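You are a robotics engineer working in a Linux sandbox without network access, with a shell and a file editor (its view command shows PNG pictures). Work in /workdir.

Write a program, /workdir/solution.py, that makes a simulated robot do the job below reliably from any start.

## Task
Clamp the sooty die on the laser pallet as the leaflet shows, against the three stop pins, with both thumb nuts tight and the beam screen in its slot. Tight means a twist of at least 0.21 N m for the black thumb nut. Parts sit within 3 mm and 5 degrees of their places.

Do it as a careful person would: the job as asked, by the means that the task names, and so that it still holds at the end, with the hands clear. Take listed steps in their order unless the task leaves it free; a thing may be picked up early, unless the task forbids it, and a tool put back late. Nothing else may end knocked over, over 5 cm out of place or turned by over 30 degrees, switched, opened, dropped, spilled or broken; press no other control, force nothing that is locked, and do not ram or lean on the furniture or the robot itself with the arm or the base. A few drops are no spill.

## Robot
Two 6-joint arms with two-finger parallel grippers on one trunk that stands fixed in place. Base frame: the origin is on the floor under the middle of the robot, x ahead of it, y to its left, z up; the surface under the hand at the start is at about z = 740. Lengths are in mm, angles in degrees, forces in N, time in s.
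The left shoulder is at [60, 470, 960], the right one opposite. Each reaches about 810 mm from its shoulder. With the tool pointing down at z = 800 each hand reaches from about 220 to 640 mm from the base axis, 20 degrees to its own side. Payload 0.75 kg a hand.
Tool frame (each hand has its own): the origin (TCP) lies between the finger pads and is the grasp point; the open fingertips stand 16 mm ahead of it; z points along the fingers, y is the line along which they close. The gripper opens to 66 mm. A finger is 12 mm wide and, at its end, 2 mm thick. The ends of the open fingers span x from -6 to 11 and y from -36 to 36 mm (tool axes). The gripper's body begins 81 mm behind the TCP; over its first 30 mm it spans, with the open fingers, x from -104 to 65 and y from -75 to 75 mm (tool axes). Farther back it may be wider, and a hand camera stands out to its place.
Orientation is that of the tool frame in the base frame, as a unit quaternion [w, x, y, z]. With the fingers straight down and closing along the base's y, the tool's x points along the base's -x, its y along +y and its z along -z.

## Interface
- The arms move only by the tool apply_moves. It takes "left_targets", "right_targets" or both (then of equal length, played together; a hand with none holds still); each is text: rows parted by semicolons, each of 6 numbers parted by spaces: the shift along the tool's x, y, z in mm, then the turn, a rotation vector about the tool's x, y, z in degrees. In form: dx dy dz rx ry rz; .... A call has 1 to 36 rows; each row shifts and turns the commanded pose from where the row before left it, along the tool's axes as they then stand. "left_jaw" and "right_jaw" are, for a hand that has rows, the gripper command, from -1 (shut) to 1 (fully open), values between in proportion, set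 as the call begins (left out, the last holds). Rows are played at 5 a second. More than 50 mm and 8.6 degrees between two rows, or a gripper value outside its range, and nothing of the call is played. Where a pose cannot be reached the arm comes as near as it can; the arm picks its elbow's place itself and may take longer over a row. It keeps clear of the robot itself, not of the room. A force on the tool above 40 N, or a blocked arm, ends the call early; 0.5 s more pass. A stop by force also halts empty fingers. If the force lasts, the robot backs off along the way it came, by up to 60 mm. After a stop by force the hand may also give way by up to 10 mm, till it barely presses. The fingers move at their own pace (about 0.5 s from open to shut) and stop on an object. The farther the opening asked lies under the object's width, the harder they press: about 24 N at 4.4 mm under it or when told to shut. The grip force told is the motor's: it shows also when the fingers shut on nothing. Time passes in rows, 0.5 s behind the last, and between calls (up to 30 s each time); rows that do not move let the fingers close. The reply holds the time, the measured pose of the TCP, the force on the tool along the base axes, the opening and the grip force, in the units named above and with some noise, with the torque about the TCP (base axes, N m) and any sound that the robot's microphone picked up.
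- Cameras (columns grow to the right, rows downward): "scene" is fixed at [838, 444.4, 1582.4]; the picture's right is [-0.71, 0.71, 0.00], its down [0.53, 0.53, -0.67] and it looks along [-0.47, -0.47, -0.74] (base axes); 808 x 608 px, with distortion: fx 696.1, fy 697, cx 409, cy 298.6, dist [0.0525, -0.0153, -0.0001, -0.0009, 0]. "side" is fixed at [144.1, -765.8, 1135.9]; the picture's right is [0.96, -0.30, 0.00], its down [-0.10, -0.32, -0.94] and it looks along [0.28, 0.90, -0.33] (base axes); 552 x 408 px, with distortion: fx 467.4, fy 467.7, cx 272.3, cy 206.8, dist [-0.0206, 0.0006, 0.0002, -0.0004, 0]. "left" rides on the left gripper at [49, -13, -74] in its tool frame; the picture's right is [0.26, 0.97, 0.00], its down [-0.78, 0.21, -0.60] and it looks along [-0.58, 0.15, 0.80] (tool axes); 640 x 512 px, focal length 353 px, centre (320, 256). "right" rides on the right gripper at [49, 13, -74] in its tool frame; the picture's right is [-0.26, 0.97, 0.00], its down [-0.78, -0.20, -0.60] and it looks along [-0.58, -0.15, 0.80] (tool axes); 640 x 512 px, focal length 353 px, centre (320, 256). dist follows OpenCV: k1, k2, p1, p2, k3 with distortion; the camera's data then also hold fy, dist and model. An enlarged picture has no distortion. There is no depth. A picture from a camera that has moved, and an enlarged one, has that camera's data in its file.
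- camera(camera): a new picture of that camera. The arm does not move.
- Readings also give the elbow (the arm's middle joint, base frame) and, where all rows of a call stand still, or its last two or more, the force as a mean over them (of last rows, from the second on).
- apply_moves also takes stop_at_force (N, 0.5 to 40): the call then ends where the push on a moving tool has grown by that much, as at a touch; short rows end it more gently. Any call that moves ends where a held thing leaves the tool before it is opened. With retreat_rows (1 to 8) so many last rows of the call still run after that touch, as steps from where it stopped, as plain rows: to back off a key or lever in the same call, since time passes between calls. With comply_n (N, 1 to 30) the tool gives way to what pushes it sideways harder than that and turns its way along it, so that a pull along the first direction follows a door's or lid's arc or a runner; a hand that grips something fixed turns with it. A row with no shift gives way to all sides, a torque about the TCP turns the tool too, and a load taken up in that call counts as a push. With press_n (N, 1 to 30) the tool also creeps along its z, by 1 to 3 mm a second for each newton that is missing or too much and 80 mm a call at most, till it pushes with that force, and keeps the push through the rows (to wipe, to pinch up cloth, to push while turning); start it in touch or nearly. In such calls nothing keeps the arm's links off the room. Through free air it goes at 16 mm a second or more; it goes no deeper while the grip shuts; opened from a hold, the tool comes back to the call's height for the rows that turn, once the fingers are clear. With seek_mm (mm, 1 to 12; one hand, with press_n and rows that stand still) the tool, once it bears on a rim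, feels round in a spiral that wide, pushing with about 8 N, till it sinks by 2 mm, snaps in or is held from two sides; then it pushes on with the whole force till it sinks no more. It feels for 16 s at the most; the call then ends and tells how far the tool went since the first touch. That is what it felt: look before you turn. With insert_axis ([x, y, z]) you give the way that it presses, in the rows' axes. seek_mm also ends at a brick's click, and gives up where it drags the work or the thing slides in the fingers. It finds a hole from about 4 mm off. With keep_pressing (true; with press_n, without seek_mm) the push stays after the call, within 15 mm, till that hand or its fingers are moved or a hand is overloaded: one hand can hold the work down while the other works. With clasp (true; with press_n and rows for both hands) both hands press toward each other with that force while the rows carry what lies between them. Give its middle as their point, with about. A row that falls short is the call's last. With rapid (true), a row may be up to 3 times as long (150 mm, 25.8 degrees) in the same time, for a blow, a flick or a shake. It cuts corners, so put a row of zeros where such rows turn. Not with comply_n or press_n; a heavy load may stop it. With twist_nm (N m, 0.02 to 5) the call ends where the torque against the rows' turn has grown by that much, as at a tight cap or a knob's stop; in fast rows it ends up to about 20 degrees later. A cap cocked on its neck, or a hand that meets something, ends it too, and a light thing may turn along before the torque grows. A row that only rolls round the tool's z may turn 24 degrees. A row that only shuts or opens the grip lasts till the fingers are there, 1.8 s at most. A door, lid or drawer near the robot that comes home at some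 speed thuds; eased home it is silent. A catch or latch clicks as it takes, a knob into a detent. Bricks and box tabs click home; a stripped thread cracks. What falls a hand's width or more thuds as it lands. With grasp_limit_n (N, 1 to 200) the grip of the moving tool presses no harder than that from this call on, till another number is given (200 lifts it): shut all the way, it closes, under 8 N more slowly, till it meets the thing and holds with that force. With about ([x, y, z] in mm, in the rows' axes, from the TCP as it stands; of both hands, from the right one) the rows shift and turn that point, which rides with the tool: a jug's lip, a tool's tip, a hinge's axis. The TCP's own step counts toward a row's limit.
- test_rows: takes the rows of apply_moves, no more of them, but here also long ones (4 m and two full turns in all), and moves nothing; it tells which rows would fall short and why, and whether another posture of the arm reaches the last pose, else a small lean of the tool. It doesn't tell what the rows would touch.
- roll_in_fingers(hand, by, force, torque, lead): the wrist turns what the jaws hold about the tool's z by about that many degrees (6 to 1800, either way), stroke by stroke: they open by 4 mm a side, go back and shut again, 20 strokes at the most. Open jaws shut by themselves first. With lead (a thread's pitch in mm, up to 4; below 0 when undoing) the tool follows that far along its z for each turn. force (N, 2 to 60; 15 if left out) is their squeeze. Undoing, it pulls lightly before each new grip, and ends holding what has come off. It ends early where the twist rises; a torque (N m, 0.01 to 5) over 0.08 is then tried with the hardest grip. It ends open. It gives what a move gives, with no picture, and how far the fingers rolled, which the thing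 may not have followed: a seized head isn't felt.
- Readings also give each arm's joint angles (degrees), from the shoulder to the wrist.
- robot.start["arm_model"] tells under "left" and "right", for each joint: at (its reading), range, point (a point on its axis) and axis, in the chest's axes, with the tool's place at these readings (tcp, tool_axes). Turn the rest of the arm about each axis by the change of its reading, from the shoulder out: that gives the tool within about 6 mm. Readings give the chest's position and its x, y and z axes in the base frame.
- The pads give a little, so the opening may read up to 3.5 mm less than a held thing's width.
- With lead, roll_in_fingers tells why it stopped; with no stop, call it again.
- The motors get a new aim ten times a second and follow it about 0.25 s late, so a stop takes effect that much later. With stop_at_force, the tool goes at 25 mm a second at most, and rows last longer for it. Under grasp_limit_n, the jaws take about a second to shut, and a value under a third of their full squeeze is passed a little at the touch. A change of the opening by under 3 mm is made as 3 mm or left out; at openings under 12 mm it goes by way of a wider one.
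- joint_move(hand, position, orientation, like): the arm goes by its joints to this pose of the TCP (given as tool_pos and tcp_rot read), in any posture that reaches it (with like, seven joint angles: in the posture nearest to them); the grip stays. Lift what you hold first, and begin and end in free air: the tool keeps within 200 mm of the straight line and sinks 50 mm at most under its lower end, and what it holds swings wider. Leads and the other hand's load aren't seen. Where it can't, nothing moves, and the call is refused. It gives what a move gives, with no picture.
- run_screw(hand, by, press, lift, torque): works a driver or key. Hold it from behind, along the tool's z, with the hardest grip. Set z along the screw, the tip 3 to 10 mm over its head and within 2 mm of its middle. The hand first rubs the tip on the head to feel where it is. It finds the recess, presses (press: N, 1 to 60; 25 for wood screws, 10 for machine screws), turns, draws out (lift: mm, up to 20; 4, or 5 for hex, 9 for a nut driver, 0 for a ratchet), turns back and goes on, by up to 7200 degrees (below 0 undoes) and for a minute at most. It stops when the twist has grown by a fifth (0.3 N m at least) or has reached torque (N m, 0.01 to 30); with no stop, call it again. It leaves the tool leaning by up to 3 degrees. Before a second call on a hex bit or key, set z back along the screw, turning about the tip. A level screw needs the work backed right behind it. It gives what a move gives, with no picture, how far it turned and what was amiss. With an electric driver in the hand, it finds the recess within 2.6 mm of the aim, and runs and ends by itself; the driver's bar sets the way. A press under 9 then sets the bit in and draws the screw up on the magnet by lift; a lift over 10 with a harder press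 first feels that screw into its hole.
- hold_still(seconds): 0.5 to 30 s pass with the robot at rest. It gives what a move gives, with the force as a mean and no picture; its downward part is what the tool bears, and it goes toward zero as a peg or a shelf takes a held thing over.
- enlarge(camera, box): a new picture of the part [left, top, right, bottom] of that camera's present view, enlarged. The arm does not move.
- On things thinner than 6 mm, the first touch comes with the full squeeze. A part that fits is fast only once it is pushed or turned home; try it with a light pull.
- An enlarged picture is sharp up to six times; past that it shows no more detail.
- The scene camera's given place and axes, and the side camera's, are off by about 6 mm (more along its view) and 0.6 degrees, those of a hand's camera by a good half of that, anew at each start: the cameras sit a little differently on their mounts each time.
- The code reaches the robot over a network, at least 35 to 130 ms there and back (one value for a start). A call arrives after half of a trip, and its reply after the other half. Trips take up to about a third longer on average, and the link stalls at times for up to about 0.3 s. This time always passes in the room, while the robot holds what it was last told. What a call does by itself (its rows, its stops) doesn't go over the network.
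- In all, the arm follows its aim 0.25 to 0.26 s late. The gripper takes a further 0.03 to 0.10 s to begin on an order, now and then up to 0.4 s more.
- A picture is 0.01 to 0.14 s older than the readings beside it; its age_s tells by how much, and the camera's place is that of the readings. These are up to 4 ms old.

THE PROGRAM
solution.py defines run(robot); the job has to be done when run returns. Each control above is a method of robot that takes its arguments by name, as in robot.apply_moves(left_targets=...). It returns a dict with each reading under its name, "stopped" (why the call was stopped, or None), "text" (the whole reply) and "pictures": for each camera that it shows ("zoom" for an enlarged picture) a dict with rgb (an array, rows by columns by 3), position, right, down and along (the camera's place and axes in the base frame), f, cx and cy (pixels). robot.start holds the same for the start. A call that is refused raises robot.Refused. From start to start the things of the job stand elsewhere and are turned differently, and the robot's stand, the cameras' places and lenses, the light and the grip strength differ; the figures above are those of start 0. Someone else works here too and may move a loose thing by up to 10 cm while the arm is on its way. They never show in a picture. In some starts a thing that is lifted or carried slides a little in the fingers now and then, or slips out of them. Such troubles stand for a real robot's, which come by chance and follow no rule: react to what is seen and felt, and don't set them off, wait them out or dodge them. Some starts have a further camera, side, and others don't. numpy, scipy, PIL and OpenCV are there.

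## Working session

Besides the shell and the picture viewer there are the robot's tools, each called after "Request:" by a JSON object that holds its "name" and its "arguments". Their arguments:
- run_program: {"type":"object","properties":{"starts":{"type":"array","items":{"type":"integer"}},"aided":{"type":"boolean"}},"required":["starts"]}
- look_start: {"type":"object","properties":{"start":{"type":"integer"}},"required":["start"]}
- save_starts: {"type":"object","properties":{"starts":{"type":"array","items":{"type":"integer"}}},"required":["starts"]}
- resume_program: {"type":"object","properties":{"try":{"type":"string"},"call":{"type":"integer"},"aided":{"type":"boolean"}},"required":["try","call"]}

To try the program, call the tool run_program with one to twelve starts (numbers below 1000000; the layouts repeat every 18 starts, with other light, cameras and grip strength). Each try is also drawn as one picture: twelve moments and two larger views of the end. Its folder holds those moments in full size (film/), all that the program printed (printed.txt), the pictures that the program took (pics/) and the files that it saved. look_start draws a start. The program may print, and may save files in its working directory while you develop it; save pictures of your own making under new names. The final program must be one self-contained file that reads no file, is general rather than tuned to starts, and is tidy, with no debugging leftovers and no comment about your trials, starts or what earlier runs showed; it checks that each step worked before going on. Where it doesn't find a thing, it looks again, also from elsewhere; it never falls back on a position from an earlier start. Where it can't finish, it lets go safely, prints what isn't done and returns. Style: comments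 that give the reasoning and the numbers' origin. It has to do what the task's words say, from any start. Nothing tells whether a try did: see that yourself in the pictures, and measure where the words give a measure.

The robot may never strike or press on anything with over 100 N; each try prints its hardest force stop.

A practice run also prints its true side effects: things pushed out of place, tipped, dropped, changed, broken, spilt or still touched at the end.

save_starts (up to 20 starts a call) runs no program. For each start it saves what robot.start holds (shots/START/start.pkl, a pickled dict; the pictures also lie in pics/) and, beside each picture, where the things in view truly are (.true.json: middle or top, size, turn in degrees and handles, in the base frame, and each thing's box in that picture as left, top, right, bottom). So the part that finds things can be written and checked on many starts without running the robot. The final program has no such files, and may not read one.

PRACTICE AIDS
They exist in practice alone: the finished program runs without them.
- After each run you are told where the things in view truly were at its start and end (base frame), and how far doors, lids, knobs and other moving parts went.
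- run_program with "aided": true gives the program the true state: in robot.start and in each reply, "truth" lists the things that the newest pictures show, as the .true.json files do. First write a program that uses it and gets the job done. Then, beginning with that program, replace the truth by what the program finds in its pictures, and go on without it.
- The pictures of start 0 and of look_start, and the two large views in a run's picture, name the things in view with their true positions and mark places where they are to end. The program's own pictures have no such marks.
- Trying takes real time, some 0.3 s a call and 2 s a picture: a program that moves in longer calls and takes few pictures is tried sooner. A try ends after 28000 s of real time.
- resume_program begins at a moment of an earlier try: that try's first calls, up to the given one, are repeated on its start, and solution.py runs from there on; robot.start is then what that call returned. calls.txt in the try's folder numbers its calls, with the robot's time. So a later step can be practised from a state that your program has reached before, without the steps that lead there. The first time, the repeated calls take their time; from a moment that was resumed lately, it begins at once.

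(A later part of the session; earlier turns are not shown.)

```bash
cd /workdir; cat src/60_plan.py src/35_site.py
```

```text
# ---------------------------------------------------------------------------
# Planning: which hand takes which part how, and whether it has to be set down
# on the way, to be turned over or to reach the other hand.
# ---------------------------------------------------------------------------

PAD = 4.0           # the pads' middle, along the tool's x
PLAY = 8.0          # the least that the fingers open beyond a part's width
STEEPEST = 62       # degrees of lean; beyond that the gripper's body is lower than its fingertips
DETOUR = 5.0        # the cost of setting a part down and taking it again
MOST_WHIM = 3       # how much chance may add to a grasp's cost while the job goes on


class Grasp:
    """The tool's pose in a part's frame, the width between the pads, and what speaks against it."""

    def __init__(self, tool, width, cost=0.0):
        self.tool, self.width, self.cost = tool, width, cost


def grasps(kind, width, places, depths, tilts, across=AS_FITTED, cost=0.0, pad=PAD):
    """Grasps that close along the y of across, with each place so deep along the tool's z."""
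    found = []
    for place, depth, tilt in itertools.product(places, depths, tilts):
        tool = pose(across @ pointing_down(0, tilt), place) @ shift(-pad, 0, -depth)
        if GRIPPER.distance(apply(inv(tool), kind.skin)).min() > 8:
            # A deep hold near the part's middle is the surest.
            found.append(Grasp(tool, width, cost + (depth - depths[0]) / 6 + abs(place[0]) / kind.half[0]))
    return found


SLIGHT, ALL_ROUND = (-10, 0, 10, 20, 30, 40), range(-140, 141, 10)
OVER_THE_EDGE = (-130, -90, -50, -45, -40, 40, 45, 50, 90, 130)
GRASPS = {
    PIN: grasps(PIN, 16, [(0, 0, 8)], (10, 15), ALL_ROUND),
    POST: grasps(POST, 18, [(0, 0, 6)], (10, 14), ALL_ROUND),
    # A nut on its head has its rim at the ground: only the pads' lowest corners get at that.
    NUT: (grasps(NUT, NUT_WIDTH, [(0, 0, 2)], (12, 15), ALL_ROUND)
          + grasps(NUT, NUT_WIDTH, [(0, 0, 1)], [15], (-140, -135, -130), cost=1, pad=6.5)),
    BAR: (grasps(BAR, 12, grid((-16, -8, 0, 8, 16), [0], [5]), (11, 14), SLIGHT)
          + grasps(BAR, 12, [(0, 0, 0)], [14], OVER_THE_EDGE, cost=1)
          + grasps(BAR, 44, [(0, 0, 0)], [18], OVER_THE_EDGE + (0,), rot_z(90), 1)
          + grasps(BAR, 21, [(0, 0, 0)], [14], SLIGHT, ON_SIDE, 1)),
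    DIE: (grasps(DIE, 48, [(0, 0, 0)], (11, 13), SLIGHT)
          + grasps(DIE, 48, [(0, 0, 0)], [12], OVER_THE_EDGE, cost=2)
          + grasps(DIE, 18, [(0, 0, 0)], [12], OVER_THE_EDGE + (0,), ON_SIDE, 2)),
    STRAP: [grasp for way in (AS_FITTED, rot_z(180)) for grasp in
            grasps(STRAP, 24, grid((-10, 0, 10, 20), [0]), (12, 15), SLIGHT, way)
            + grasps(STRAP, 24, [(0, 0, 0)], [15], OVER_THE_EDGE, way, 2)
            + grasps(STRAP, 12, [(0, 0, 0)], [12], OVER_THE_EDGE + (0,), way @ ON_SIDE, 2)],
    SCREEN: grasps(SCREEN, 6, grid(range(-45, 46, 15), [0], [22]), [8], range(-10, 61, 10)),
}


def room_costs(heights, tools, width):
    """What it costs that fingers and gripper come close to something at each of these tool poses."""
    fingers = np.vstack([finger_points(width + PLAY), finger_points(width)[FINGER_TIPS]])
    gaps = heights.gaps(apply(tools.astype(np.float32), fingers.astype(np.float32)), (0, 1, 3, 5))
    body = heights.gaps(apply(tools.astype(np.float32), GRIPPER_SKIN.astype(np.float32)), (5, 9, 20))
    # A settled tool is within a millimetre or so of its place, a moving one within three.
    costs = np.clip(3 - gaps[0], 0, 3) / 2 + (gaps[1:] < 0.5).T @ (8, 2, 0.5) + (body[1:] < 8).T @ (8, 2)
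    return np.where((gaps[0] < 0.5) | (body[0] < 4), np.inf, costs)


def reach_costs(hand, heights, kind, T, choices):
    """For each grasp: its least cost on a part at T, and which of the poses alike to T gives that."""
    alike = T @ kind.turns
    tools = alike[None] @ np.array([grasp.tool for grasp in choices])[:, None]
    lean = np.arccos(np.clip(-tools[..., 2, 2], -1, 1)) / DEG
    # Fingers that close along a slope would push the part into the ground.
    sloping = np.abs(tools[..., 2, 1]) > np.abs(tools[..., 2, 1]).min(1, keepdims=True) + 0.1
    costs = np.where((lean > STEEPEST) | sloping, np.inf, (lean / 30) ** 2)
    for rise, weight in ((0, 1.0), (60, 0.5)):
        open_ = np.isfinite(costs)
        if open_.any():
            costs[open_] += weight * strain(hand.joints_for(shift(z=rise) @ tools[open_]))
    widths = np.array([grasp.width for grasp in choices])[:, None]
    for width in np.unique(widths):
        open_ = np.isfinite(costs) & (widths == width)
        if open_.any():
            costs[open_] += room_costs(heights, tools[open_], width)
    return costs.min(1), alike[costs.argmin(1)]


def overloads(hand, kind, poses, choices):
    """By how many N m the part at each of these poses is too much for the shoulder to raise."""
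    q = hand.joints_for(poses @ np.array([grasp.tool for grasp in choices]))
    return np.maximum(hand.moment(q, WEIGHTS.get(kind, 0)) - hand.LIFTS, 0)


def strands(hand, kind, start, end):
    """Whether a shoulder that can't raise the part at the tool pose start would still hang too low at end."""
    load, wished = WEIGHTS.get(kind, 0), hand.joints_for(end)
    q = hand.bearable(wished, hand.joints_for(start), load)
    return q[1] > wished[1] + 2 and hand.moment(q, load) > hand.LIFTS - 0.2


def blindness(hand, choices):
    """A camera that looks along a part's axis sees neither how it leans nor its foot."""
    eyes = np.array([apply(grasp.tool, hand.mount[:3, 3]) for grasp in choices])
    return 6.0 * (norm(eyes[:, :2]) < np.tan(18 * DEG) * np.abs(eyes[:, 2]))


def resting_places(heights, kind):
    """Ways to set such a part down on free spots, the spots 70 mm apart or more."""
    places = np.vstack([grid((-100, -112, -124), range(-180, 301, 10), [BOARD_TOP]),
                        grid((-40, -15, 10), range(-290, 291, 10), [BOARD_TOP])])
    if kind is DIE:
        # Where the nuts leave it no room on the board, it fits on the table's strip in front of that.
        places = np.vstack([places, grid([TABLE_FRONT + 24], range(-150, 151, 10), [TABLE_TOP])])
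    found = []
    for R in (R for rest in kind.rests if rest is not LEANING for R in kind.headings(rest, 30)):
        T = kind.levelled(pose(R, (0, 0, kind.foot(R))))
        skin, level = apply(T, kind.skin), places[:, 2]
        near, wide = (heights.level(places[:, None] + skin, margin).max(1) > level + 1 for margin in (9, 20))
        base = places[:, None] + skin * 0.6
        overhung = (heights.level(base).min(1) < level - 1) | (base[..., 0].min(1) < TABLE_FRONT + 8)
        spots = []
        # The roomy spots first, and of those the ones that both hands reach.
        for k in np.argsort(100 * wide + norm(places - (-150, 0, 0))):
            if not (near[k] or overhung[k]) and all(norm(places[k] - spot) > 70 for spot in spots):
                spots.append(places[k])
        found += [shift(*spot) @ T for spot in spots]
    return found


def tippiness(kind, T):
    """Its height at T against its least width."""
    return kind.foot(T[:3, :3]) / kind.half[np.abs(T[2, :3]) < 0.5].min()


def meeting_place(site):
    """Where one hand passes the screen to the other: upright between the shoulders, over all else."""
    return site.base() @ pose(rot_z(90), (390, 0, 900))


class Move:
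    """A hand takes a part at start and brings it to end, which is a pose alike to the seat's."""

    def __init__(self, cost, hand, part, grasp, start, end, seat):
        self.cost, self.hand, self.part, self.grasp = cost, hand, part, grasp
        self.start, self.end, self.seat = start, end, seat


def plan(site, part, seat, detours, whim):
    """The first move on the part's cheapest way to the seat, or with no seat to any free spot.

    whim shakes the costs, so that a try that went wrong is not simply repeated.
    """
    kind, holder = part.kind, part.holder
    choices = GRASPS[kind] + ([Grasp(inv(holder.hold), holder.width)] if holder else [])
    own = np.array([grasp.cost for grasp in choices])
    meeting = meeting_place(site)
    offered = holder and kind is SCREEN and norm(part.place[:3, 3] - meeting[:3, 3]) < 30
    maps = [site.heights(hand, part, alone=not offered or hand is holder) for hand in site.hands]
    stops = [seat.pose if seat else part.place]
    if detours and kind is SCREEN and whim <= MOST_WHIM:
        # The screen stands badly by itself: it changes hands in the air, or goes back in its rails.
        stops.append(meeting if seat else SCREEN_RAILS)
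    elif detours:
        stops += [T for T in resting_places(maps[0], kind) if seat or norm(T[:3, 3] - stops[0][:3, 3]) > 70]
    takes, leaves = [], []
    for hand, heights in zip(site.hands, maps):
        cost, poses = reach_costs(hand, heights, kind, kind.levelled(part.place), choices)
        cost += 4 * overloads(hand, kind, poses, choices)
        if holder:
            cost[:-1] += 0 if offered and hand is not holder else np.inf
            cost[-1] = 0 if hand is holder else np.inf
        takes.append((cost + own + whim * site.chance.random(len(own)), poses))
        leaves.append([reach_costs(hand, heights, kind, T, choices) for T in stops])
        leaves[-1][0][0][:] += blindness(hand, choices) if seat else np.inf
        if stops[-1] is meeting:
            # There each hand keeps to its own side of the screen's middle.
            cost, poses = leaves[-1][-1]
            points = apply(inv(meeting) @ poses @ np.array([grasp.tool for grasp in choices]), hand.cloud(False))
            cost[((hand.sign * points[..., 0]).max(1) > -20) | bool(offered)] = np.inf

    # Indexed by hand, stop and grasp. Each round allows one more stop on the way.
    # A load that the shoulder can't raise it can still lower, only less nimbly.
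    heavy = np.array([[overloads(hand, kind, poses, choices) for _, poses in at]
                      for hand, at in zip(site.hands, leaves)])
    costs = np.array([[cost for cost, _ in at] for at in leaves]) + heavy
    tolls = np.array([0] + [DETOUR + (kind is not SCREEN) * tippiness(kind, T) for T in stops[1:]])
    onward = np.where(tolls > 0, np.inf, 0) if seat else tolls
    for _ in range(3 if seat else 0):
        finish = (costs + onward[:, None]).min(1, keepdims=True)
        onward[1:] = ((costs + 3 * heavy + own + finish).min((0, 2)) + tolls)[1:]
    total = np.array([cost for cost, _ in takes])[:, None] + costs + onward[:, None]
    for k in np.argsort(total, axis=None)[:np.isfinite(total).sum()]:
        h, s, g = np.unravel_index(k, total.shape)
        hand, grasp, start, end = site.hands[h], choices[g], takes[h][1][g], leaves[h][s][1][g]
        if not strands(hand, kind, start @ grasp.tool, end @ grasp.tool):
            rails = 16 * (stops[s] is SCREEN_RAILS)
            goal = seat if s == 0 else None if stops[s] is meeting else Seat(kind, stops[s], rails)
            return Move(total[h, s, g], hand, part, grasp, start, end, goal)
    return None


def in_the_way(part, seat):
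    """Whether a loose part lies in this seat or over it."""
    column = Heights([(seat.kind.shape, seat.pose)])
    return not part.holder and column.level(apply(part.pose, part.kind.skin), 3).max() > TABLE_TOP


def next_move(site, seat, whim):
    """The next move towards filling this seat, with whichever part comes cheapest, or None."""
    loose = [part for part in site.parts if not part.seat]
    first = ([part for part in loose if part.holder]
             or [part for part in loose if norm(part.pose[:2, 3]) < 180 and in_the_way(part, seat)])
    if first and first[0].kind is not seat.kind:
        return plan(site, first[0], None, True, whim)
    if first and first[0].holder and (whim > 1 or first[0].holder.dangling) and seat.kind is not SCREEN:
        # This hold is poor, or has failed more than once: set the part down and take it anew.
        move = plan(site, first[0], None, True, whim)
        if move:
            return move
    parts = first[:1] or [part for part in loose if part.kind is seat.kind]
    for detours in (False, True):
        moves = [plan(site, part, seat, detours, whim) for part in parts]
        best = min(filter(None, moves), key=lambda move: move.cost, default=None)
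        if best and (detours or best.cost < DETOUR + 1.5):
            return best
    # No grasp has room: move the nearest neighbour away.
    spots = np.array([seat.pose[:3, 3]] + [part.place[:3, 3] for part in parts])
    apart = lambda part: norm(spots - part.place[:3, 3]).min()
    near = sorted((part for part in loose if part not in parts and apart(part) < 110), key=apart)
    held = [part for part in parts if part.holder]
    return next(filter(None, (plan(site, part, None, True, whim) for part in held or near)), None)
# ---------------------------------------------------------------------------
# What stands where, and how much room that leaves a hand.
# ---------------------------------------------------------------------------

def leaflet_shape():
    """The leaflet on its easel: 420 wide, leaning back by 30 degrees. Origin: amid its lower edge."""
    shape, front = Shape(3.0), unit((-0.87, 0, 0.5))
    sheet = [(1, -210, 2), (1, 210, 2), (152, 210, 264), (152, -210, 264)]
    for k in range(4):
        shape.line(sheet[k - 1], sheet[k], front, front)
    shape.solids.append(Solid([(x, y, z) for x, z in ((0, 0), (153, 265), (195, 0)) for y in (-210, 210)]))
    return shape


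LEAFLET = leaflet_shape()
# Till the leaflet is found, it is taken to stand anywhere from 25 mm behind the board on.
UNSEEN_LEAFLET = [(LEAFLET, shift(100, y, TABLE_TOP)) for y in (-200, 200)]
# A heap of clothes, some 85 mm high, lies on the table past the board's right end.
CLUTTER = Shape()
CLUTTER.solids.append(Solid([(x, y, z) for x in (30, 450) for y, z in (
    (-395, TABLE_TOP), (-395, 10), (-460, 80), (-650, 80), (-650, TABLE_TOP))]))
# The robot's own platform, in its base frame.
PLATFORM = Shape().block((-200, -640, 700), (190, 640, 835))
# The gripper behind the fingers, in the tool's frame: rail, body and wrist, and the two cameras.
GRIPPER = (Shape().block((-15, -76, -98), (28, 76, -72)).block((-35, -40, -240), (30, 40, -72))
           .block((25, -35, -125), (65, 35, -72)).block((-112, -27, -138), (-35, 27, -98)))
GRIPPER_SKIN = np.vstack([solid.skin(18) for solid in GRIPPER.solids])
FINGER_SKIN = np.vstack([solid.skin(spacing) for solid, spacing in zip(FINGERS[1].solids, (5, 8, 10))])
FINGER_SKIN[FINGER_SKIN[:, 2] > 15.9, 2] = 17.5     # the tips touch 1.5 mm sooner than they show
FINGER_TIPS = np.tile(FINGER_SKIN[:, 2] > -15, 2)


def finger_points(opening):
    return np.vstack([(FINGER_SKIN + (0, opening / 2, 0)) * (1, side, 1) for side in (1, -1)])


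class Heights:
    """The height of the highest thing over each square millimetre, also widened by each of MARGINS.

    A hand that is over this map is free of everything, and so is its way straight up.
    """

    MARGINS = (1, 3, 5, 9, 20)
    CORNER, CELLS = np.array([-450, -650]), np.array([900, 1350])

    def __init__(self, things):
        z = np.full(self.CELLS, TABLE_TOP, np.float32)
        for shape, T in things:
            for solid in shape.solids:
                self._add(z, solid, T)
        self.maps = {0: z}
        for last, margin in zip((0,) + self.MARGINS, self.MARGINS):
            form, size = cv2.MORPH_ELLIPSE if margin < 10 else cv2.MORPH_RECT, 2 * (margin - last) + 1
            self.maps[margin] = cv2.dilate(self.maps[last], cv2.getStructuringElement(form, (size, size)))

    def _cells(self, points):
        return np.clip(np.rint(points[..., :2] - self.CORNER).astype(int), 0, self.CELLS - 1)

    def _add(self, z, solid, T):
        cells = self._cells(apply(T, solid.corners))
        (i0, j0), (i1, j1) = cells.min(0), cells.max(0) + 1
        x, y = np.ogrid[i0:i1, j0:j1]
        top, bottom = np.inf, -np.inf
        for n, d in zip(solid.n @ T[:3, :3].T, solid.d):
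            room = d + n @ T[:3, 3] + 0.5 * norm(n[:2]) - n[0] * (x + self.CORNER[0]) - n[1] * (y + self.CORNER[1])
            if n[2] > -1e-6:
                top = np.minimum(top, room / max(n[2], 1e-6))
            else:
                bottom = np.maximum(bottom, room / n[2])
        z[i0:i1, j0:j1] = np.maximum(z[i0:i1, j0:j1], np.where(top >= bottom, top, TABLE_TOP))

    def level(self, points, margin=0):
        cells = self._cells(np.asarray(points, float))
        return self.maps[margin][cells[..., 0], cells[..., 1]]

    def gaps(self, points, margins):
        """For each margin, how high the lowest of each set of points is over all that lies that near it."""
        cells = self._cells(points)
        index = cells[..., 0] * self.CELLS[1] + cells[..., 1]
        return np.array([(points[..., 2] - self.maps[margin].take(index)).min(-1) for margin in margins])

    def gap(self, points, margin):
        return self.gaps(points, [margin])[0]


def ground(points):
    """The level of pallet, ribs, board or table under each point."""
    x, y = points[..., 0], points[..., 1]
    on_pallet = (np.abs(x) < 62.5) & (np.abs(y) < 120)
    on_ribs = (np.abs(x - RIBS[0, 0]) < 11) & (np.abs(y[..., None] - RIBS[:, 1]).min(-1) < 20)
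    on_board = (-159 < x) & (x < 74.5) & (np.abs(y) < 319.5)
    return np.select([on_pallet, on_ribs, on_board], [0, RIBS[0, 2], BOARD_TOP], TABLE_TOP)


class Part:
    def __init__(self, kind):
        self.kind, self.pose = kind, None
        self.holder = None      # the hand that has it
        self.seat = None        # the seat that it was seen in

    @property
    def place(self):
        """Its pose now, in a hand or not."""
        return self.holder.tool @ self.holder.hold if self.holder else self.pose

    def seen_at(self, T):
        """Take in a measured pose. What is within a fit's error of resting level does rest level."""
        self.pose = self.kind.levelled(T)
        over = self.pose[2, 3] - self.kind.foot(self.pose[:3, :3]) - ground(self.pose[:3, 3])
        self.pose = shift(z=-over * (abs(over) < 2.5)) @ self.pose


class Site:
    def __init__(self):
        self.parts, self.hands = [], []
        self.clues = []         # where parts were last, that have gone missing
        self.leaflet = UNSEEN_LEAFLET
        self.chance = np.random.default_rng(0)

    def lacks(self, kind):
        return sum(seat.kind is kind for seat in SEATS) > sum(part.kind is kind for part in self.parts)

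    def empty_seats(self):
        return [seat for seat in SEATS if not any(part.seat is seat for part in self.parts)]

    def record(self, part, T):
        """Note where a part was seen, and whether that is in a seat."""
        part.seen_at(T)
        part.seat = None
        part.seat = next((seat for seat in self.empty_seats() if seat.kind is part.kind and seat.holds(T)), None)
        if part not in self.parts:
            self.parts.append(part)

    def lose(self, part):
        self.clues.append(part.place[:3, 3] * (1, 1, 0))
        self.parts.remove(part)

    def doubt_pallet(self, mm, degrees):
        for hand in self.hands:
            hand.doubt_pallet(mm, degrees)

    def base(self):
        """The robot's base frame in the world."""
        left, right = (apply(hand.stand(), hand.shoulder) for hand in self.hands)
        return pose(rot_z(heading(left - right) - 90), (left + right) / 2) @ shift(-60, 0, -960)

    def other(self, hand):
        return self.hands[hand is self.hands[0]]

    def loose(self, without=None):
        """The parts as (shape, pose)."""
        return [(part.kind.shape, part.place) for part in self.parts if part is not without]

    def covers(self, hand, without=None):
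        """What may hide something from this hand's camera, apart from pallet and board."""
        return self.loose(without) + self.other(hand).body()

    def heights(self, hand, without=None, alone=False):
        """All that this hand can run into; alone, once the other hand is out of the way."""
        return Heights((self.loose(without) if alone else self.covers(hand, without)) + self.leaflet
                       + [(FIXTURE, np.eye(4)), (CLUTTER, np.eye(4)), (PLATFORM, self.base())])
```

```bash
cd /workdir; cat src/70_work.py
```

```text
# ---------------------------------------------------------------------------
# Handling parts. Each step is measured in the hand's own pictures, against the
# part or the pallet, so that the arm's model has to be right only over centimetres.
# ---------------------------------------------------------------------------

PINCH = np.array([PAD, 0, 12])      # amid the pads, in the tool's frame
# Where to aim, in turn, if a part catches on a rim: the holes take it from about 1 mm off.
NUDGES = [(0, 0), (0, 0), (0.7, 0.7), (-0.7, -0.7), (1.2, -1.2), (-1.2, 1.2)]
# A nut's twist as it reads, in N m. Running free, that is under 0.1, mostly the wrist's friction.
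# Tight is the task's 0.21, that friction, and the reading's noise; the pads slip from about 0.4 on.
FREE, SNUG, TIGHT = 0.15, 0.22, 0.40
TURN_STEP = 7.5     # degrees in a row; the robot allows 8.6
FEELING_STEP = 3.0  # degrees; once the nut bears on its strap, they add 0.02 N m
FLATS = 45          # degrees from flat to flat of its rim; on the corners between, the pads hold half as much
ON_FLATS = 27.0     # the opening reads about 26.2 on the flats and 28 on the corners


def between_pads(hold):
    """A plate's pose in the tool's frame, with its middle plane put midway between the pads."""
    across = hold[:3, 1]
    return pose(shortest_turn(across, across * (0, 1, 0)) @ hold[:3, :3], hold[:3, 3] * (1, 0, 1))


class Worker(Hand):
    def measure(self, part, doubts, pivot=None):
        """Fit a part to an enlarged picture of where it is thought to be. Gives fit and picture.

        A rounded edge shows as two lines, so one picture tells a part's distance only to a few
        millimetres. Of the doubts, the narrowest first, a wider one has to fit clearly better.
        """
        zoom = self.look(part.place[:3, 3], 2 * norm(part.kind.half) + 18)
        best = Fit(part.place)
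        for doubt in doubts:
            fit = locate([zoom], part.kind.shape, part.place, doubt, self.hiding(part), pivot)
            note("fit", part.kind.name, fit.share, fit.count, step_between(part.place, fit.pose), fit.pose[:3, 3])
            if not best.good or fit.merit > 1.25 * best.merit:
                best = fit
        note("measure", part.kind.name, best.share, best.count, step_between(part.place, best.pose), best.pose[:3, 3])
        snap(part.kind.name, zoom, [(part.kind.shape, best.pose)], self.hiding(part))
        return best, zoom

    def hiding(self, part=None):
        return self.site.covers(self, part) + [(FIXTURE, np.eye(4))]

    def over(self, T):
        """A pose over T at which the hand can open wide, higher than a post that was moved there."""
        heights, points = self.site.heights(self), apply(T, self.cloud())
        rise = max(45, 38 - points[:, 2].min())
        while heights.gap(points + rise * UP, 9) < 6 and rise < 150:
            rise += 5
        return shift(z=rise) @ T

    def roomy_opening(self, T, part, width):
        """The widest of some openings at which the fingers have room at T."""
        heights = self.site.heights(self, part)
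        for opening in np.minimum(width + np.array([20, 14]), FULL_OPENING):
            wide, narrow = (heights.gap(apply(T, finger_points(o)), 3) for o in (opening, width + PLAY))
            if wide > min(narrow, 3) - 0.3:
                return opening
        return width + PLAY

    def holding(self, width):
        """The pads give, so the opening reads up to 3.5 mm less than the width between them."""
        return max(width - 5, 2.5) < self.opening < width + 2

    def find_again(self, part, expected, view=None):
        """The part's pose as this hand sees it, alike to the expected one. With a wide view, it
        may also turn out to lie the other way round."""
        kind, far = part.kind, 3 if view else 1.5
        doubts = [(far, far, 0.6, 0.8, 0.8, far + 1), (3, 3, 3, 4, 4, 5)]
        fit, zoom = self.measure(part, doubts, shift(*part.place[:3, 3]))
        if view and not part.holder:
            other = confirm(view, zoom, kind, [part.pose], self.hiding(part))
            fit = other if other.good and (other.merit > 1.15 * fit.merit or not fit.good) else fit
        if not fit.good:
            if not part.holder:
                self.site.lose(part)
            raise Trouble(f"the {kind.name} is not where it was")
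        T = kind.nearest_alike(kind.levelled(fit.pose), expected)
        if not part.holder:
            part.seen_at(fit.pose)
            if any(np.greater(kind.difference(expected, T), (4, 7))):
                raise Trouble(f"the {kind.name} lies otherwise than thought")
        return T

    def pick(self, part, grasp, expected):
        self.travel(self.over(expected @ grasp.tool), FULL_OPENING)
        self.reset_aim()
        seen = self.find_again(part, expected, self.take_view())
        T = seen @ grasp.tool
        opening = self.roomy_opening(T, part, grasp.width)
        self.glide(shift(z=32) @ T, 15, opening=opening)
        self.settle(shift(z=32) @ T, PINCH, 1.5, 3, 1.5, 3)
        self.glide(T, 7)
        # Someone may have moved it meanwhile; and from here it is seen against the fingers.
        seen = self.find_again(part, seen)
        self.settle(seen @ grasp.tool, PINCH, 1.0, 1.2, 1.5, 4)
        self.grip(0)
        note("shut", self.opening, self.force)
        if not self.holding(grasp.width):
            self.grip(opening)
            raise Trouble(f"the fingers did not get the {part.kind.name}")
        if part.holder:
            part.holder.let_go()
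        self.part, self.hold, self.width, part.holder = part, inv(self.tool) @ seen, grasp.width, self
        self.load, self.dangling = WEIGHTS.get(part.kind, 0.0), False
        # Slowly out of a ring, the rails or a hole.
        self.glide(shift(z=24) @ self.tool, 6, rest=False, learn=False)

    def watch(self, part):
        """Measure a long part from the side: from over its end neither its height nor its pitch shows."""
        if self.watching is not part:
            middle = part.place[:3, 3]
            off = wrap(heading(part.place[:3, 1]) - self.outward(middle), 180)
            swing = off - np.clip(off, -20, 20) + self.site.chance.uniform(-8, 8)
            self.look_from(middle * (1, 1, 0.5), 230, 35, facing=self.outward(middle) + swing)
            self.watching = part
        self.take_view(PALLET)
        # Pocket, slot or pads fix where it is across its length.
        pivot = pose(part.place[:3, :3], apply(part.holder.tool, PINCH)) if part.holder else None
        return self.measure(part, [(2, 0.1, 2.5, 0.7, 4, 0.7), (8, 0.2, 8, 1, 16, 1)], pivot)[0]

    def check_hold(self):
        """See how the part sits in the fingers: it can slide along the pads and swing between them."""
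        part = self.part
        if not self.holding(self.width):
            raise Trouble(f"the {part.kind.name} has slipped in the fingers")
        doubts = [(0.5, 1.5, 0.5, 2, 0.8, 2), (2.5, 1.5, 2.5, 2, 5, 2), (6, 1.5, 8, 3, 20, 3)]
        if part.kind is SCREEN:
            # This hand's camera sees the screen edge on, so it tells only what the other can't.
            self.hold = between_pads(self.hold)
            watched, doubts = self.site.other(self).watch(part), [(0.1, 1, 0.1, 1, 0.1, 1.5)]
            if not watched.good:
                return False
            self.hold = between_pads(inv(self.tool) @ watched.pose)
        fit, _ = self.measure(part, doubts, self.tool @ shift(*PINCH))
        if fit.good:
            self.hold = inv(self.tool) @ fit.pose
        return fit.good or part.kind is SCREEN

    def hover(self, seat, S):
        """The tool's pose with the part well over its place S, and over that place's neighbours."""
        gap = self.site.heights(self, self.part).gap(apply(S, self.part.kind.skin), 5)
        return shift(z=max(seat.entry + 18, 6 - gap)) @ S @ inv(self.hold)

    def lower(self, seat, S):
        """Lower the part to S step by step. Tells if it got there."""
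        T = S @ inv(self.hold)
        if seat.kind is SCREEN:
            # The nearer to the pads it is touched, the less it swings in them.
            seat = min(seat, seat.mirrored(), key=lambda option: norm(option.lead - T[:3, 3]))
        lead = apply(inv(T), seat.lead)
        first, *steps = (motion @ T for motion in seat.way_in())
        if seat.rock.any():
            # The raised end comes down wide of the pin beside it.
            self.glide(shift(*-2.5 * seat.aside, 7) @ first, 8, rest=False, learn=False)
        self.glide(first, 8)
        self.settle(first, lead, 0.6 if seat.entry else 1.5, 1.5, 0.7, 5)
        for step in steps:
            self.follow([self.joints_for(step)], rest=False, learn=False)
            height, wished = (apply(E, lead)[2] - seat.lead[2] for E in (self.tool, step))
            note("down", wished, apply(self.tool, lead) - seat.lead, self.force)
            # In free air the arm trails by 3 mm at most; 5.5 mm press with about 3 N.
            if height - wished > 5.6 or wished < -2 and height < 1:
                break
        # The lowest rim that a part can catch on is that of a pocket, 5 mm up.
        return height < 2.8 or not seat.entry

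    def let_go(self):
        """Open, and go straight up."""
        part = self.part
        opening = self.roomy_opening(self.tool, part, self.width)
        part.pose, part.holder, self.part, self.load = part.place, None, None, 0.0
        self.follow([self.q], learn=False)
        self.grip(opening)
        T = self.tool
        self.glide(shift(z=24) @ T, 6, rest=False, learn=False)
        self.glide(self.over(T), 12)

    def put_in(self, seat, S):
        """Bring the held part down into the seat, at S or a pose alike. Gives that pose."""
        part, kind = self.part, self.part.kind
        self.travel(self.hover(seat, S))
        for nudge in NUDGES:
            self.take_view(PALLET if seat in SEATS else FIXTURE)
            if not self.check_hold() and seat.entry:
                raise Trouble(f"the {kind.name} is not seen in the fingers")
            meant = self.true_pose(self.joints_for(self.hover(seat, S))) @ self.hold
            if seat.entry and kind.difference(meant, part.place)[1] > 5:
                # It has swung in the fingers: the hand has to stand otherwise, if there is room for that.
                grasp = Grasp(inv(self.hold), self.width)
                cost, poses = reach_costs(self, self.site.heights(self, part), kind, seat.pose, [grasp])
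                if np.isinf(cost[0]):
                    raise Trouble(f"the {kind.name} has slid in the fingers")
                S = poses[0]
                self.travel(self.hover(seat, S))
                self.take_view(PALLET)
            S = kind.nearest_alike(S, part.place)
            if self.lower(seat, shift(*nudge) @ S):
                return S
            self.glide(shift(z=seat.entry + 6) @ self.tool, 6, rest=False, learn=False)
            self.glide(self.hover(seat, S), 8)
        raise Trouble(f"{seat} does not go in")

    def set_down(self, seat, S):
        part, kind, site = self.part, self.part.kind, self.site
        S = self.put_in(seat, S)
        self.let_go()
        part.pose = S
        self.grip(FULL_OPENING)
        if seat.rock.any():
            fit = (site.other(self) if kind is SCREEN else self).watch(part)
        else:
            self.take_view(PALLET if seat in SEATS else FIXTURE)
            fit, _ = self.measure(part, [(1.5, 1.5, 0.6, 1.5, 1.5, 2), (3, 3, 4, 5, 5, 5)], shift(*S[:3, 3]))
        if not fit.good:
            site.lose(part)
            raise Trouble(f"the {kind.name} is not where it was set down")
        site.record(part, fit.pose)
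        note("PLACED", kind.name, part.seat, step_between(seat.pose, kind.nearest_alike(fit.pose, seat.pose)))
        # The pallet is not fastened, and creeps by fractions of a millimetre when it is worked on.
        site.doubt_pallet(0.3, 0.1)

    def carry_out(self, move):
        note("MOVE", self.side, move.part.kind.name, move.cost, move.seat, move.start[:3, 3], self.joints_for(move.start @ move.grasp.tool), self.joints_for(move.end @ move.grasp.tool))
        other = self.site.other(self)
        if not other.part:
            other.park()
        if not self.part:
            self.pick(move.part, move.grasp, move.start)
        other.park()
        if move.seat:
            self.set_down(move.seat, move.end)
        else:
            self.travel(move.end @ inv(self.hold))
            self.take_view()
            if not self.check_hold():
                raise Trouble(f"the {move.part.kind.name} is not seen in the fingers")
            self.settle(move.end @ inv(self.hold), PINCH, 1.5, 2, 1.5, 3)
            other.park()

    def feel_hold(self):
        """Shut the fingers anew: their opening tells what has become of the part."""
        part = self.part
        self.grip(0)
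        if self.opening < 2.5:
            self.site.lose(part)
            part.holder, self.part, self.load = None, None, 0.0
        elif not self.holding(self.width):
            # It has slid till the fingertips caught a thinner end of it, such as a post's 7 mm of peg.
            top = apply(part.place, part.kind.corners)[:, 2].max()
            tips = apply(self.tool, finger_points(self.opening))[:, 2].min()
            self.hold = inv(self.tool) @ shift(z=tips + 7 - top) @ part.place
            self.width, self.dangling = self.opening + 1, True

    def recover(self):
        """After a trouble: learn what the hand holds, and get a known command."""
        if self.part:
            self.feel_hold()
        if self.squeezing and not self.part:
            # The fingers may be shut on something that must stay where it is.
            self.grip(min(self.opening + PLAY, FULL_OPENING))
        self.parked = self.parked and self.aim_known
        if not (self.part and self.aim_known):
            self.park()
        if not self.part:
            self.grip(FULL_OPENING)

    def sweep(self, nut):
        """The longest turn that this hand can give a nut in one stroke, as tool poses round its middle."""
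        heights, best = self.site.heights(self, nut, alone=True), []
        home = shift(*nut.pose[:2, 3], NUT_HOME)
        for lean in (0, 10, 20, 30, 40):
            # Clockwise from above; the tips reach just under the rim's middle.
            tools = np.array([pose(pointing_down(self.outward(home[:3, 3]) + a, lean), (0, 0, lean / 12 - 0.5))
                              @ shift(-PAD, 0, -16) for a in np.arange(120, -121, -TURN_STEP)])
            free = (strain(self.joints_for(home @ tools)) < 1.2) & (room_costs(heights, home @ tools, 36) < 2.5)
            for is_free, run in itertools.groupby(range(len(tools)), key=lambda k: free[k]):
                run = tools[list(run)]
                if is_free and len(run) > len(best) + 1:
                    best = run
        return best

    @property
    def twist(self):
        """The torque against turning a nut down, by the wrist's last joint, which has the least friction."""
        return self.forward(self.q)[:3, 2] @ self.reply[self.side + "_torque"] / self.tool[2, 2]

    def turn_nut(self, at, angle, span, wanted, twists):
        """Turn the gripped nut on from angle, as far as span; at gives the tool's pose for an angle.

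        Gives the angle reached, and whether the twist is as wanted. twists collects the readings.
        """
        openings = [self.opening]
        while angle < span - 2:
            # The robot's own stop on torque would come too late, so the twist is read every 15 degrees.
            # Short steps follow once it rises, or the pads begin to shift over the rim's corners.
            running = max(twists[-5:]) < FREE and np.ptp(openings[-5:]) < 0.4
            steps = (TURN_STEP, 2 * TURN_STEP) if running else (FEELING_STEP,)
            angles = sorted({min(angle + step, span) for step in steps})
            self.follow([self.joints_for(at(a)) for a in angles], rest=False, learn=False)
            angle = angles[-1]
            twists.append(self.twist)
            openings.append(self.opening)
            note("turn", angle, self.twist, self.opening, apply(self.tool, PINCH) - apply(at(angle), PINCH), self.force)
            # Pads that are forced apart from the flats can give no more.
            slipping = min(openings) < ON_FLATS and self.opening > min(openings) + 0.5
            if np.mean(twists[-2:]) > wanted or slipping and max(twists[-4:]) > wanted - 0.1:
                return angle, True
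            if not self.holding(NUT_WIDTH) or norm(apply(self.tool, PINCH) - apply(at(angle), PINCH)) > 3.5:
                break
        return angle, False

    def stroke(self, nut, sweep, start, wanted, twists):
        """Grip the nut start degrees into the sweep, turn it, let go and come back to its next flats.

        Gives the angle of those, and whether the twist is as wanted.
        """
        fit, _ = self.measure(nut, [(1, 1, 2.5, 1.5, 1.5, 1)])
        if not fit.good or norm(fit.pose[:2, 3] - nut.pose[:2, 3]) > 1.5:
            self.take_view(PALLET)
            fit, _ = self.measure(nut, [(1, 1, 2.5, 1.5, 1.5, 1)])
        if not fit.good:
            raise Trouble("the thumb nut is not seen on its stud")
        middle, span = fit.pose[:3, 3], (len(sweep) - 1) * TURN_STEP

        def at(angle):
            return pose(rot_z(-angle), middle - (angle - start) / 360 * THREAD_PITCH * UP) @ sweep[0]

        self.glide(at(start), 8)
        self.settle(at(start), PINCH, 1.2, 1.2, 1.5, 3)
        self.grip(0)
        if not self.holding(NUT_WIDTH):
            raise Trouble("the fingers did not get the thumb nut")
        end, reached = self.turn_nut(at, start, span, wanted, twists)
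        note("stroke", start, end, reached, middle[2])
        nut.pose = shift(*nut.seat.pose[:2, 3], max(middle[2] - (end - start) / 360 * THREAD_PITCH, NUT_HOME))
        # A grip that sat on the corners is moved on each time, till it finds the flats.
        again = (end + FLATS / 4 * (self.opening > ON_FLATS)) % FLATS if span > FLATS + 10 else 0
        self.grip(44)
        self.reset_aim()
        way_back = np.linspace(end, again, int(abs(end - again) / TURN_STEP) + 2)[1:]
        self.follow([self.joints_for(at(a)) for a in way_back])
        return again, reached

    def screw_down(self, nut, sweep, wanted):
        """Run the nut down till it takes the wanted twist. Tells if it got there."""
        self.site.other(self).park()
        self.travel(self.over(shift(*nut.pose[:3, 3]) @ sweep[0]), FULL_OPENING)
        self.take_view(PALLET)
        self.grip(44)
        start, twists = 0, [FREE]
        # The thread takes 6.4 turns; a hand that slips on the rim needs more.
        for _ in range(int(10 * 360 / max((len(sweep) - 1) * TURN_STEP - FLATS, 30)) + 4):
            start, reached = self.stroke(nut, sweep, start, wanted, twists)
            turns_left = (nut.pose[2, 3] - NUT_HOME) / THREAD_PITCH
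            # A picture gives the height to 2 mm; a twist farther up than that is not from the strap.
            if reached and turns_left < 2.5 or wanted == SNUG and turns_left < 1:
                return True
        return False
```

```bash
cd /workdir; cat src/40_arm.py src/45_hand.py
```

```text
# ---------------------------------------------------------------------------
# Moving an arm whose joints are soft and stick, and looking with its camera.
# ---------------------------------------------------------------------------

PICTURE = np.array([640, 512])
FULL_OPENING = 66.0


class Trouble(Exception):
    """A step went wrong in a way that a fresh look and another try may mend."""


class Hopeless(Exception):
    """The job cannot go on."""


class Arm(Chain):
    # A joint slides once its aim leads it by this much (degrees), and gravity pulls the
    # shoulder and the elbow down by SAG for each forearm's length of lever. Both are
    # first guesses from free moves; the leads are learnt anew as the arm works.
    FRICTION = np.array([0.12, 1.12, 0.37, 0.1, 0.15, 0.13])
    SAG = np.array([0, 0.9, 0.36, 0, 0, 0])
    STIFFNESS = np.array([4500.0, 3000.0])      # N mm a degree, of shoulder and elbow
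    LIFTS = 11.9        # N m that the shoulder is sure to raise; it holds and lowers far more

    def __init__(self, robot, side):
        super().__init__(1 if side == "right" else -1)
        self.robot, self.side = robot, side
        self.band, self.bias = self.FRICTION.copy(), np.zeros(6)
        self.way = np.zeros(6)          # which way each joint's aim now leads it
        self.load = 0.0                 # N that the hand carries
        self.aim_known, self.squeezing = False, False
        self._read(robot.start)
        self.aim = self.q.copy()        # the joints of the commanded pose
        self.goal = self.q.copy()       # the joints at which the arm was last meant to be
        first = View(robot.start["pictures"][side])
        self.focal = first.f
        self.mount = self.stated_mount = inv(self.forward(self.q)) @ first.stated

    def _read(self, reply):
        self.reply = reply
        w, x, y, z = reply[self.side + "_tcp_rot"]
        self.q = self.inverse(pose(Rotation.from_quat((x, y, z, w)).as_matrix(), reply[self.side + "_tool_pos"]))
        self.opening = reply[self.side + "_gripper_width"]
        self.force = np.array(reply.get(self.side + "_mean force", reply[self.side + "_wrist_force"]))
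        if reply.get("stopped"):
            # After a stop the robot commands the pose that it measures.
            self.aim, self.goal, self.way, self.aim_known = self.q.copy(), self.q.copy(), np.zeros(6), False
            raise Trouble(f"the {self.side} arm was stopped: {reply['stopped']}")

    @property
    def tool(self):
        return self.true_pose(self.q)

    def aim_for(self, q, way):
        """The aim that takes the joints to q when they move the given ways (-1 to 1; 0 holds them)."""
        aim = q + self.bias + way * self.band - self.SAG * self.bending(q)
        elbow, _, T = self.links(q)
        aim[1:3] -= self.load * norm(T[:2, 3] - np.array([self.shoulder, elbow])[:, :2]) / self.STIFFNESS
        aim[2] = max(aim[2], CRANK + 6)
        return aim

    def play(self, aims, opening=None, **options):
        """Command these joint aims, a row each (more where a row would be too long)."""
        rows = []
        for aim in aims:
            step = step_between(self.forward(self.aim), self.forward(aim))
            count = int(max(norm(step[:3]) / 44, norm(step[3:]) / 8, np.abs(aim - self.aim).max() / 12)) + 1
            poses = [self.forward(q) for q in np.linspace(self.aim, aim, count + 1)]
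            rows += [step_between(a, b) for a, b in zip(poses, poses[1:])]
            self.aim = aim
        if opening is not None:
            self.squeezing = opening == 0
            options[self.side + "_jaw"] = float(np.clip(2 * opening / FULL_OPENING - 1, -1, 1))
        for first in range(0, len(rows), 36):
            text = ";".join(" ".join(f"{v:.4f}" for v in row) for row in rows[first:first + 36])
            self._read(self.robot.apply_moves(**{self.side + "_targets": text}, **options))

    def reset_aim(self):
        """Rows only add to the commanded pose, which can drift; a joint move, in free air, sets it outright."""
        T = self.forward(self.aim)
        x, y, z, w = Rotation.from_matrix(T[:3, :3]).as_quat().tolist()
        try:
            self._read(self.robot.joint_move(hand=self.side, position=T[:3, 3].tolist(), orientation=[w, x, y, z],
                                             like=list(self.reply[self.side + "_joint angles"])))
            self.aim_known = True
        except self.robot.Refused:
            pass

    def moment(self, q, load):
        """What the weight of the arm's three links and of a load puts on the shoulder, in N m."""
        upper, fore = (q[..., 1] + CRANK) * DEG, (q[..., 1] + q[..., 2]) * DEG
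        roll, pitch = q[..., 3] * DEG, q[..., 4] * DEG
        hand = np.sin(fore) * np.cos(pitch) + np.cos(fore) * np.sin(pitch) * np.cos(roll)
        return (6.6 + 0.3 * load) * np.sin(upper) + (3.9 + 0.3 * load) * np.sin(fore) + (0.7 + 0.2 * load) * hand

    def bearable(self, q, before, load):
        """q; but a shoulder that is too laden to rise stays, and the tool leans in to reach the same point."""
        if q[1] >= before[1] or self.moment(before, load) < self.LIFTS:
            return q
        T, axis = self.forward(q), rot_z(self.sign * q[0])[:, 1]
        leans = np.array([turned_about(rot_vec(a * axis), T[:3, 3]) for a in np.arange(0, 50, 0.1)])
        leaning = self.inverse(leans @ T)
        q = leaning[np.abs(leaning[:, 1] - before[1]).argmin()]
        return np.r_[q[0], before[1], q[2:]]

    def follow(self, path, rest=True, learn=True, **options):
        """Take the joints along path, a row for each point, each joint led the way it has to go."""
        aims, before, way = [], self.q, np.zeros(6)
        for q in path:
            q = self.bearable(q, before, self.load)
            # A change under 0.04 degrees is lost in the readings' rounding.
            way = np.clip((q - before) / 0.12, -1, 1) * (np.abs(q - before) > 0.04)
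            if not aims and np.abs(way - self.way)[1:3].max() > 0.3:
                # Shoulder and elbow take up their friction first, or the wrist would set off without them.
                aims.append(self.aim + (way - self.way) * self.band)
            aims.append(self.aim_for(q, way))
            before = q
        self.goal, self.way = before, way
        if rest:
            # Left leading, shoulder and elbow would creep on by up to 0.4 mm a second.
            self.way = way * (1, 0, 0, 1, 1, 1)
            aims += [aims[-1]] * 2 + [self.aim_for(self.goal, self.way)]
        self.play(aims, **options)
        if learn:
            # With the wrist nearly straight, its two rolls can't be told apart.
            telling = (np.abs(way) > 0.7) & ((abs(self.q[4]) > 20) | (np.arange(6) < 3))
            miss = np.clip(self.goal - self.q, -0.6, 0.6) * telling
            self.bias = np.clip(self.bias + 0.2 * miss, -2 * self.FRICTION, 2 * self.FRICTION)
            self.band = np.clip(self.band + 0.1 * miss * way, 0.6 * self.FRICTION, 1.4 * self.FRICTION)

    def line(self, here, there, pace):
        """The joints along a straight line between two world poses, pace mm apart at most."""
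        step, path = step_between(here, there), []
        for share in np.linspace(0, 1, int(max(norm(step[:3]) / pace, norm(step[3:]) / 7)) + 2)[1:]:
            T = stepped(here, step * share)
            path.append(self.joints_for(T))
        return path

    def glide(self, T, pace=30.0, **options):
        self.follow(self.line(self.true_pose(self.goal), T, pace), **options)

    def settle(self, T, point, across, height=1.5, turn=0.8, tries=8):
        """Bring the tool to T, till that point of its frame is within so many mm of its place."""
        for _ in range(tries):
            miss = apply(self.tool, point) - apply(T, point)
            angle = norm(step_between(T, self.tool)[3:])
            note("settle", self.side, miss, angle, self.joints_for(T) - self.q)
            if norm(miss[:2]) < across and abs(miss[2]) < height and angle < turn:
                return True
            self.follow([self.joints_for(T)])
        return False

    def grip(self, opening):
        self.play([self.aim] * 2, opening)

    def look(self, at=None, size=None):
        """A picture from the hand's camera; enlarged on a ball of that size round a world point."""
        if at is None:
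            picture = self.robot.camera(camera=self.side)["pictures"][self.side]
        else:
            p = apply(inv(self.tool @ self.mount), at)
            span = np.clip(self.focal * size / p[2], PICTURE[1] / 6, PICTURE[1]) * PICTURE / PICTURE[1]
            corner = np.clip(self.focal * p[:2] / p[2] + PICTURE / 2 - span / 2, 0, PICTURE - span)
            box = [int(v) for v in (*corner, *(corner + span))]
            picture = self.robot.enlarge(camera=self.side, box=box)["pictures"]["zoom"]
        view = View(picture)
        # The picture's own pose is given more finely than the tool's reading, and is newer.
        view.q = self.q = self.inverse(view.stated @ inv(self.stated_mount))
        view.camera = self.tool @ self.mount
        view.fingers = [(shape, inv(self.mount) @ shift(y=side * self.opening / 2))
                        for side, shape in FINGERS_SEEN.items()]
        return view

    def calibrate(self, view, target, others):
        """Correct the arm's model by where the picture shows the target. Tells if it could."""
        doubt = self.move_on(view.q)
        T = self.true_pose(view.q)
        view.camera = T @ self.mount
        fit = fit_edges([view], target, np.eye(4), (3, 3, 3, 1, 1, 1), others, T, (6, 3, 2))
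        if doubt.max() > 2 or fit.share < 0.75:
            fit = locate([view], target, np.eye(4), np.clip(doubt, [2] * 3 + [0.5] * 3, [12] * 3 + [3] * 3), others, T)
        # Close over a stud little else of the pallet shows, and that little has to fit well.
        good = fit.share > 0.55 and fit.count > 60 or fit.share > 0.8 and fit.count > 15
        note("calibrate", self.side, fit.share, fit.count, step_between(T, inv(fit.pose) @ T), doubt)
        if good:
            self.learn(inv(fit.pose) @ T, fit.spread)
            view.camera = self.true_pose(view.q) @ self.mount
        return good

    def find_fingers(self):
        """The camera sits up to 10 mm off its stated place; the fingertips in its picture show where."""
        self.grip(36)
        view = self.look(apply(self.tool, (0, 0, 8)), 70)
        view.camera, view.fingers = self.stated_mount, []
        fit = locate([view], fingertip_outline(self.opening), np.eye(4), (4, 4, 5, 0.3, 0.3, 0.3), pivot=view.camera)
        note("fingers", self.side, fit.share, fit.count, fit.pose[:3, 3])
        if fit.share > 0.8:
            self.mount = inv(fit.pose) @ view.camera
        return fit.share > 0.8
# ---------------------------------------------------------------------------
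# Getting about: what a pose costs an arm, ways over things, places to look from.
# ---------------------------------------------------------------------------

# Readings within which poses are planned: the joints' ranges less what the aims lead by. The
# elbow stays well bent and the wrist off straight, where small moves take large joint travel.
LOWEST = np.array([-100, -60, 34, -110, 12, -168])
HIGHEST = np.array([170, 67, 150, 110, 120, 168])
# Where the hand's camera sees a thing best: amid the half of its picture that the fingers leave free.
SIGHT = unit((0, -0.38, 1))
OVER_LOOSE_PARTS = 60       # the screen in its rails reaches up to 50, a standing post to 33


def strain(q):
    """0 well inside the joints' ranges, up to 3 for each joint near an end, infinite outside."""
    spare = np.minimum(q - LOWEST, HIGHEST - q) / (10, 6, 14, 15, 12, 15)
    return np.where(spare < 0, np.inf, 3 * np.clip(1 - spare, 0, 1) ** 2).sum(-1)


class Hand(Arm):
    def __init__(self, robot, side, site):
        super().__init__(robot, side)
        self.site = site
        self.part, self.hold = None, None       # what it holds, and that part's pose in the tool's frame
        self.width = 0.0                        # of that part, between the pads
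        self.dangling = False                   # whether that part has all but slipped out
        self.gain = np.ones(3)                  # the last white balance of its camera
        self.parked, self.watching = False, None
        self.parking = self.inverse(pose(pointing_down(0), (290, -430 * self.sign, 1010)))

    def body(self):
        """Fingers, gripper and forearm as (shape, world pose)."""
        elbow, wrist, _ = self.links(self.q + self._offsets(self.q, self.state))
        forearm = Shape().block((-45, -45, 0), (45, 45, FOREARM))
        return ([(shape, self.tool @ shift(y=side * self.opening / 2)) for side, shape in FINGERS.items()]
                + [(GRIPPER, self.tool), (forearm, self.stand() @ pose(shortest_turn(UP, wrist - elbow), elbow))])

    def outward(self, point):
        return heading(point - apply(self.stand(), self.shoulder))

    def cloud(self, laden=True):
        """Points all over the hand and what it holds, in the tool's frame."""
        held = [apply(self.hold, self.part.kind.skin)] if self.part and laden else []
        return np.vstack([GRIPPER_SKIN, finger_points(self.opening)[::3], finger_points(FULL_OPENING)[::3], *held])

    def travel(self, T, opening=None):
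        """Straight up, across by the joints well clear of everything, and straight down to T."""
        heights, cloud, start = self.site.heights(self, self.part), self.cloud(), self.true_pose(self.goal)
        for margin, level in itertools.product((20, 9), range(OVER_LOOSE_PARTS, 330, 25)):
            ends = [shift(z=max(level - apply(E, cloud)[:, 2].min(), 0)) @ E for E in (start, T)]
            first, last = (self.joints_for(E) for E in ends)
            count = int(max(np.abs(last - first).max() / 6, norm(step_between(*ends)[:3]) / 40)) + 1
            # Short first and last steps keep the arm, which trails its aim, from cutting the corners.
            swing = [first + (last - first) * k / count for k in (0, 0.3, *range(1, count), count - 0.3, count)]
            if heights.gap(apply(np.array([self.true_pose(q) for q in swing]), cloud), margin).min() > margin:
                break
        else:
            raise Trouble(f"the {self.side} hand finds no free way")
        self.parked, self.watching = False, None
        self.follow(self.line(start, ends[0], 25)[:-1] + swing + self.line(ends[1], T, 20), opening=opening)

    def park(self):
        """Wait high up on its own side, out of the other hand's way."""
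        if not self.parked:
            self.travel(self.true_pose(self.parking))
            self.reset_aim()
            self.parked = True

    def look_from(self, point, distance=250, tilt=15, roll=0, facing=None):
        """Go where the camera sees the point, as near to the wished distance and angles as there is room.

        facing is the heading in which to look; left out, it is outward from the shoulder.
        """
        facing = self.outward(point) if facing is None else facing
        poses, costs = [], []
        for farther, lean, turn, swing in itertools.product(
                (0, 40, 80, 130), (-15, 0, 15, 30, 45), (-60, -30, 0, 30, 60), (-60, -30, 0, 30, 60)):
            R = pointing_down(facing + swing, lean, roll + turn)
            poses.append(pose(R, point - R @ apply(self.mount, SIGHT * (distance + farther))))
            costs.append(farther / 30 + abs(lean - tilt) / 12 + abs(turn) / 25 + abs(swing) / 20)
        poses = np.array(poses)
        costs = costs + strain(self.joints_for(poses))
        points = apply(poses, self.cloud())
        too_low = points[..., 2].min(1) < OVER_LOOSE_PARTS + 20
        heights = self.site.heights(self, self.part)
        # Never over the other hand, which has to be free to rise.
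        costs[too_low | (heights.level(points, 20).max(1) > 150) | (heights.gap(points, 20) < 30)] = np.inf
        if np.isinf(costs.min()):
            raise Trouble(f"the {self.side} hand finds no place to look from")
        self.travel(poses[costs.argmin()])

    def take_view(self, target=FIXTURE):
        """A picture, and by it a new correction of the arm's model."""
        view = self.look()
        view.calibrated = self.calibrate(view, target, self.site.covers(self))
        return view

    def balance(self, view):
        """Take the light's colour and strength from the kit board, if enough of that shows."""
        board = view.without(self.site.loose() + [(PALLET, np.eye(4))]).clear & view.cover([(BOARD, np.eye(4))])
        if board.sum() > 3000:
            self.gain = BOARD_COLOUR / np.maximum(np.median(view.smooth[board], axis=0), 20)
        view.gain = self.gain

    def find_pallet(self):
        """Search a picture for the pallet, wherever it may be, and tie the arm's model to it."""
        view = self.look()
        turns = [rot_z(a) for a in range(-20, 21, 4)]
        places = grid(np.arange(-150, 151, 6), np.arange(-210, 211, 6), (-20, 0, 20))
        found = best_poses(scan(view, PALLET, turns, places, 3, 120), turns, places, 15, 5)
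        fit = max((locate([view], FIXTURE, T, (8, 8, 14, 3, 3, 3), tries=2) for _, T in found),
                  key=lambda fit: fit.merit)
        note("pallet", self.side, fit.share, fit.count, step_between(np.eye(4), fit.pose))
        # The true pose has over 0.8 of its edge points on edges, false ones 0.6 at most.
        if fit.share < 0.7 or fit.count < 150:
            return False
        self.move_on(view.q)
        self.learn(inv(fit.pose) @ self.tool, np.diag([2.0] * 3 + [0.5] * 3) ** 2)
        return True

    def get_ready(self):
        """Learn where the camera, the pallet and the joints truly are. Gives the pictures taken."""
        fingers_seen = False
        for y, roll in ((0, 0), (100, 30), (-100, -30), (0, 60), (0, -60)):
            self.look_from(np.array([0.0, y, 0.0]), 330, 5, roll)
            fingers_seen = fingers_seen or self.find_fingers()
            self.grip(FULL_OPENING)
            if fingers_seen and self.find_pallet():
                break
        else:
            raise Hopeless(f"the {self.side} hand's camera does not find the pallet")
        # Rolls and leans that differ widely tell the joints' offsets apart.
        views = []
        for distance, tilt, roll in ((280, 10, 0), (240, 20, -70), (240, 5, 70), (230, 35, 0)):
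            self.look_from(np.zeros(3), distance, tilt, roll)
            views.append(self.take_view())
        return views
```

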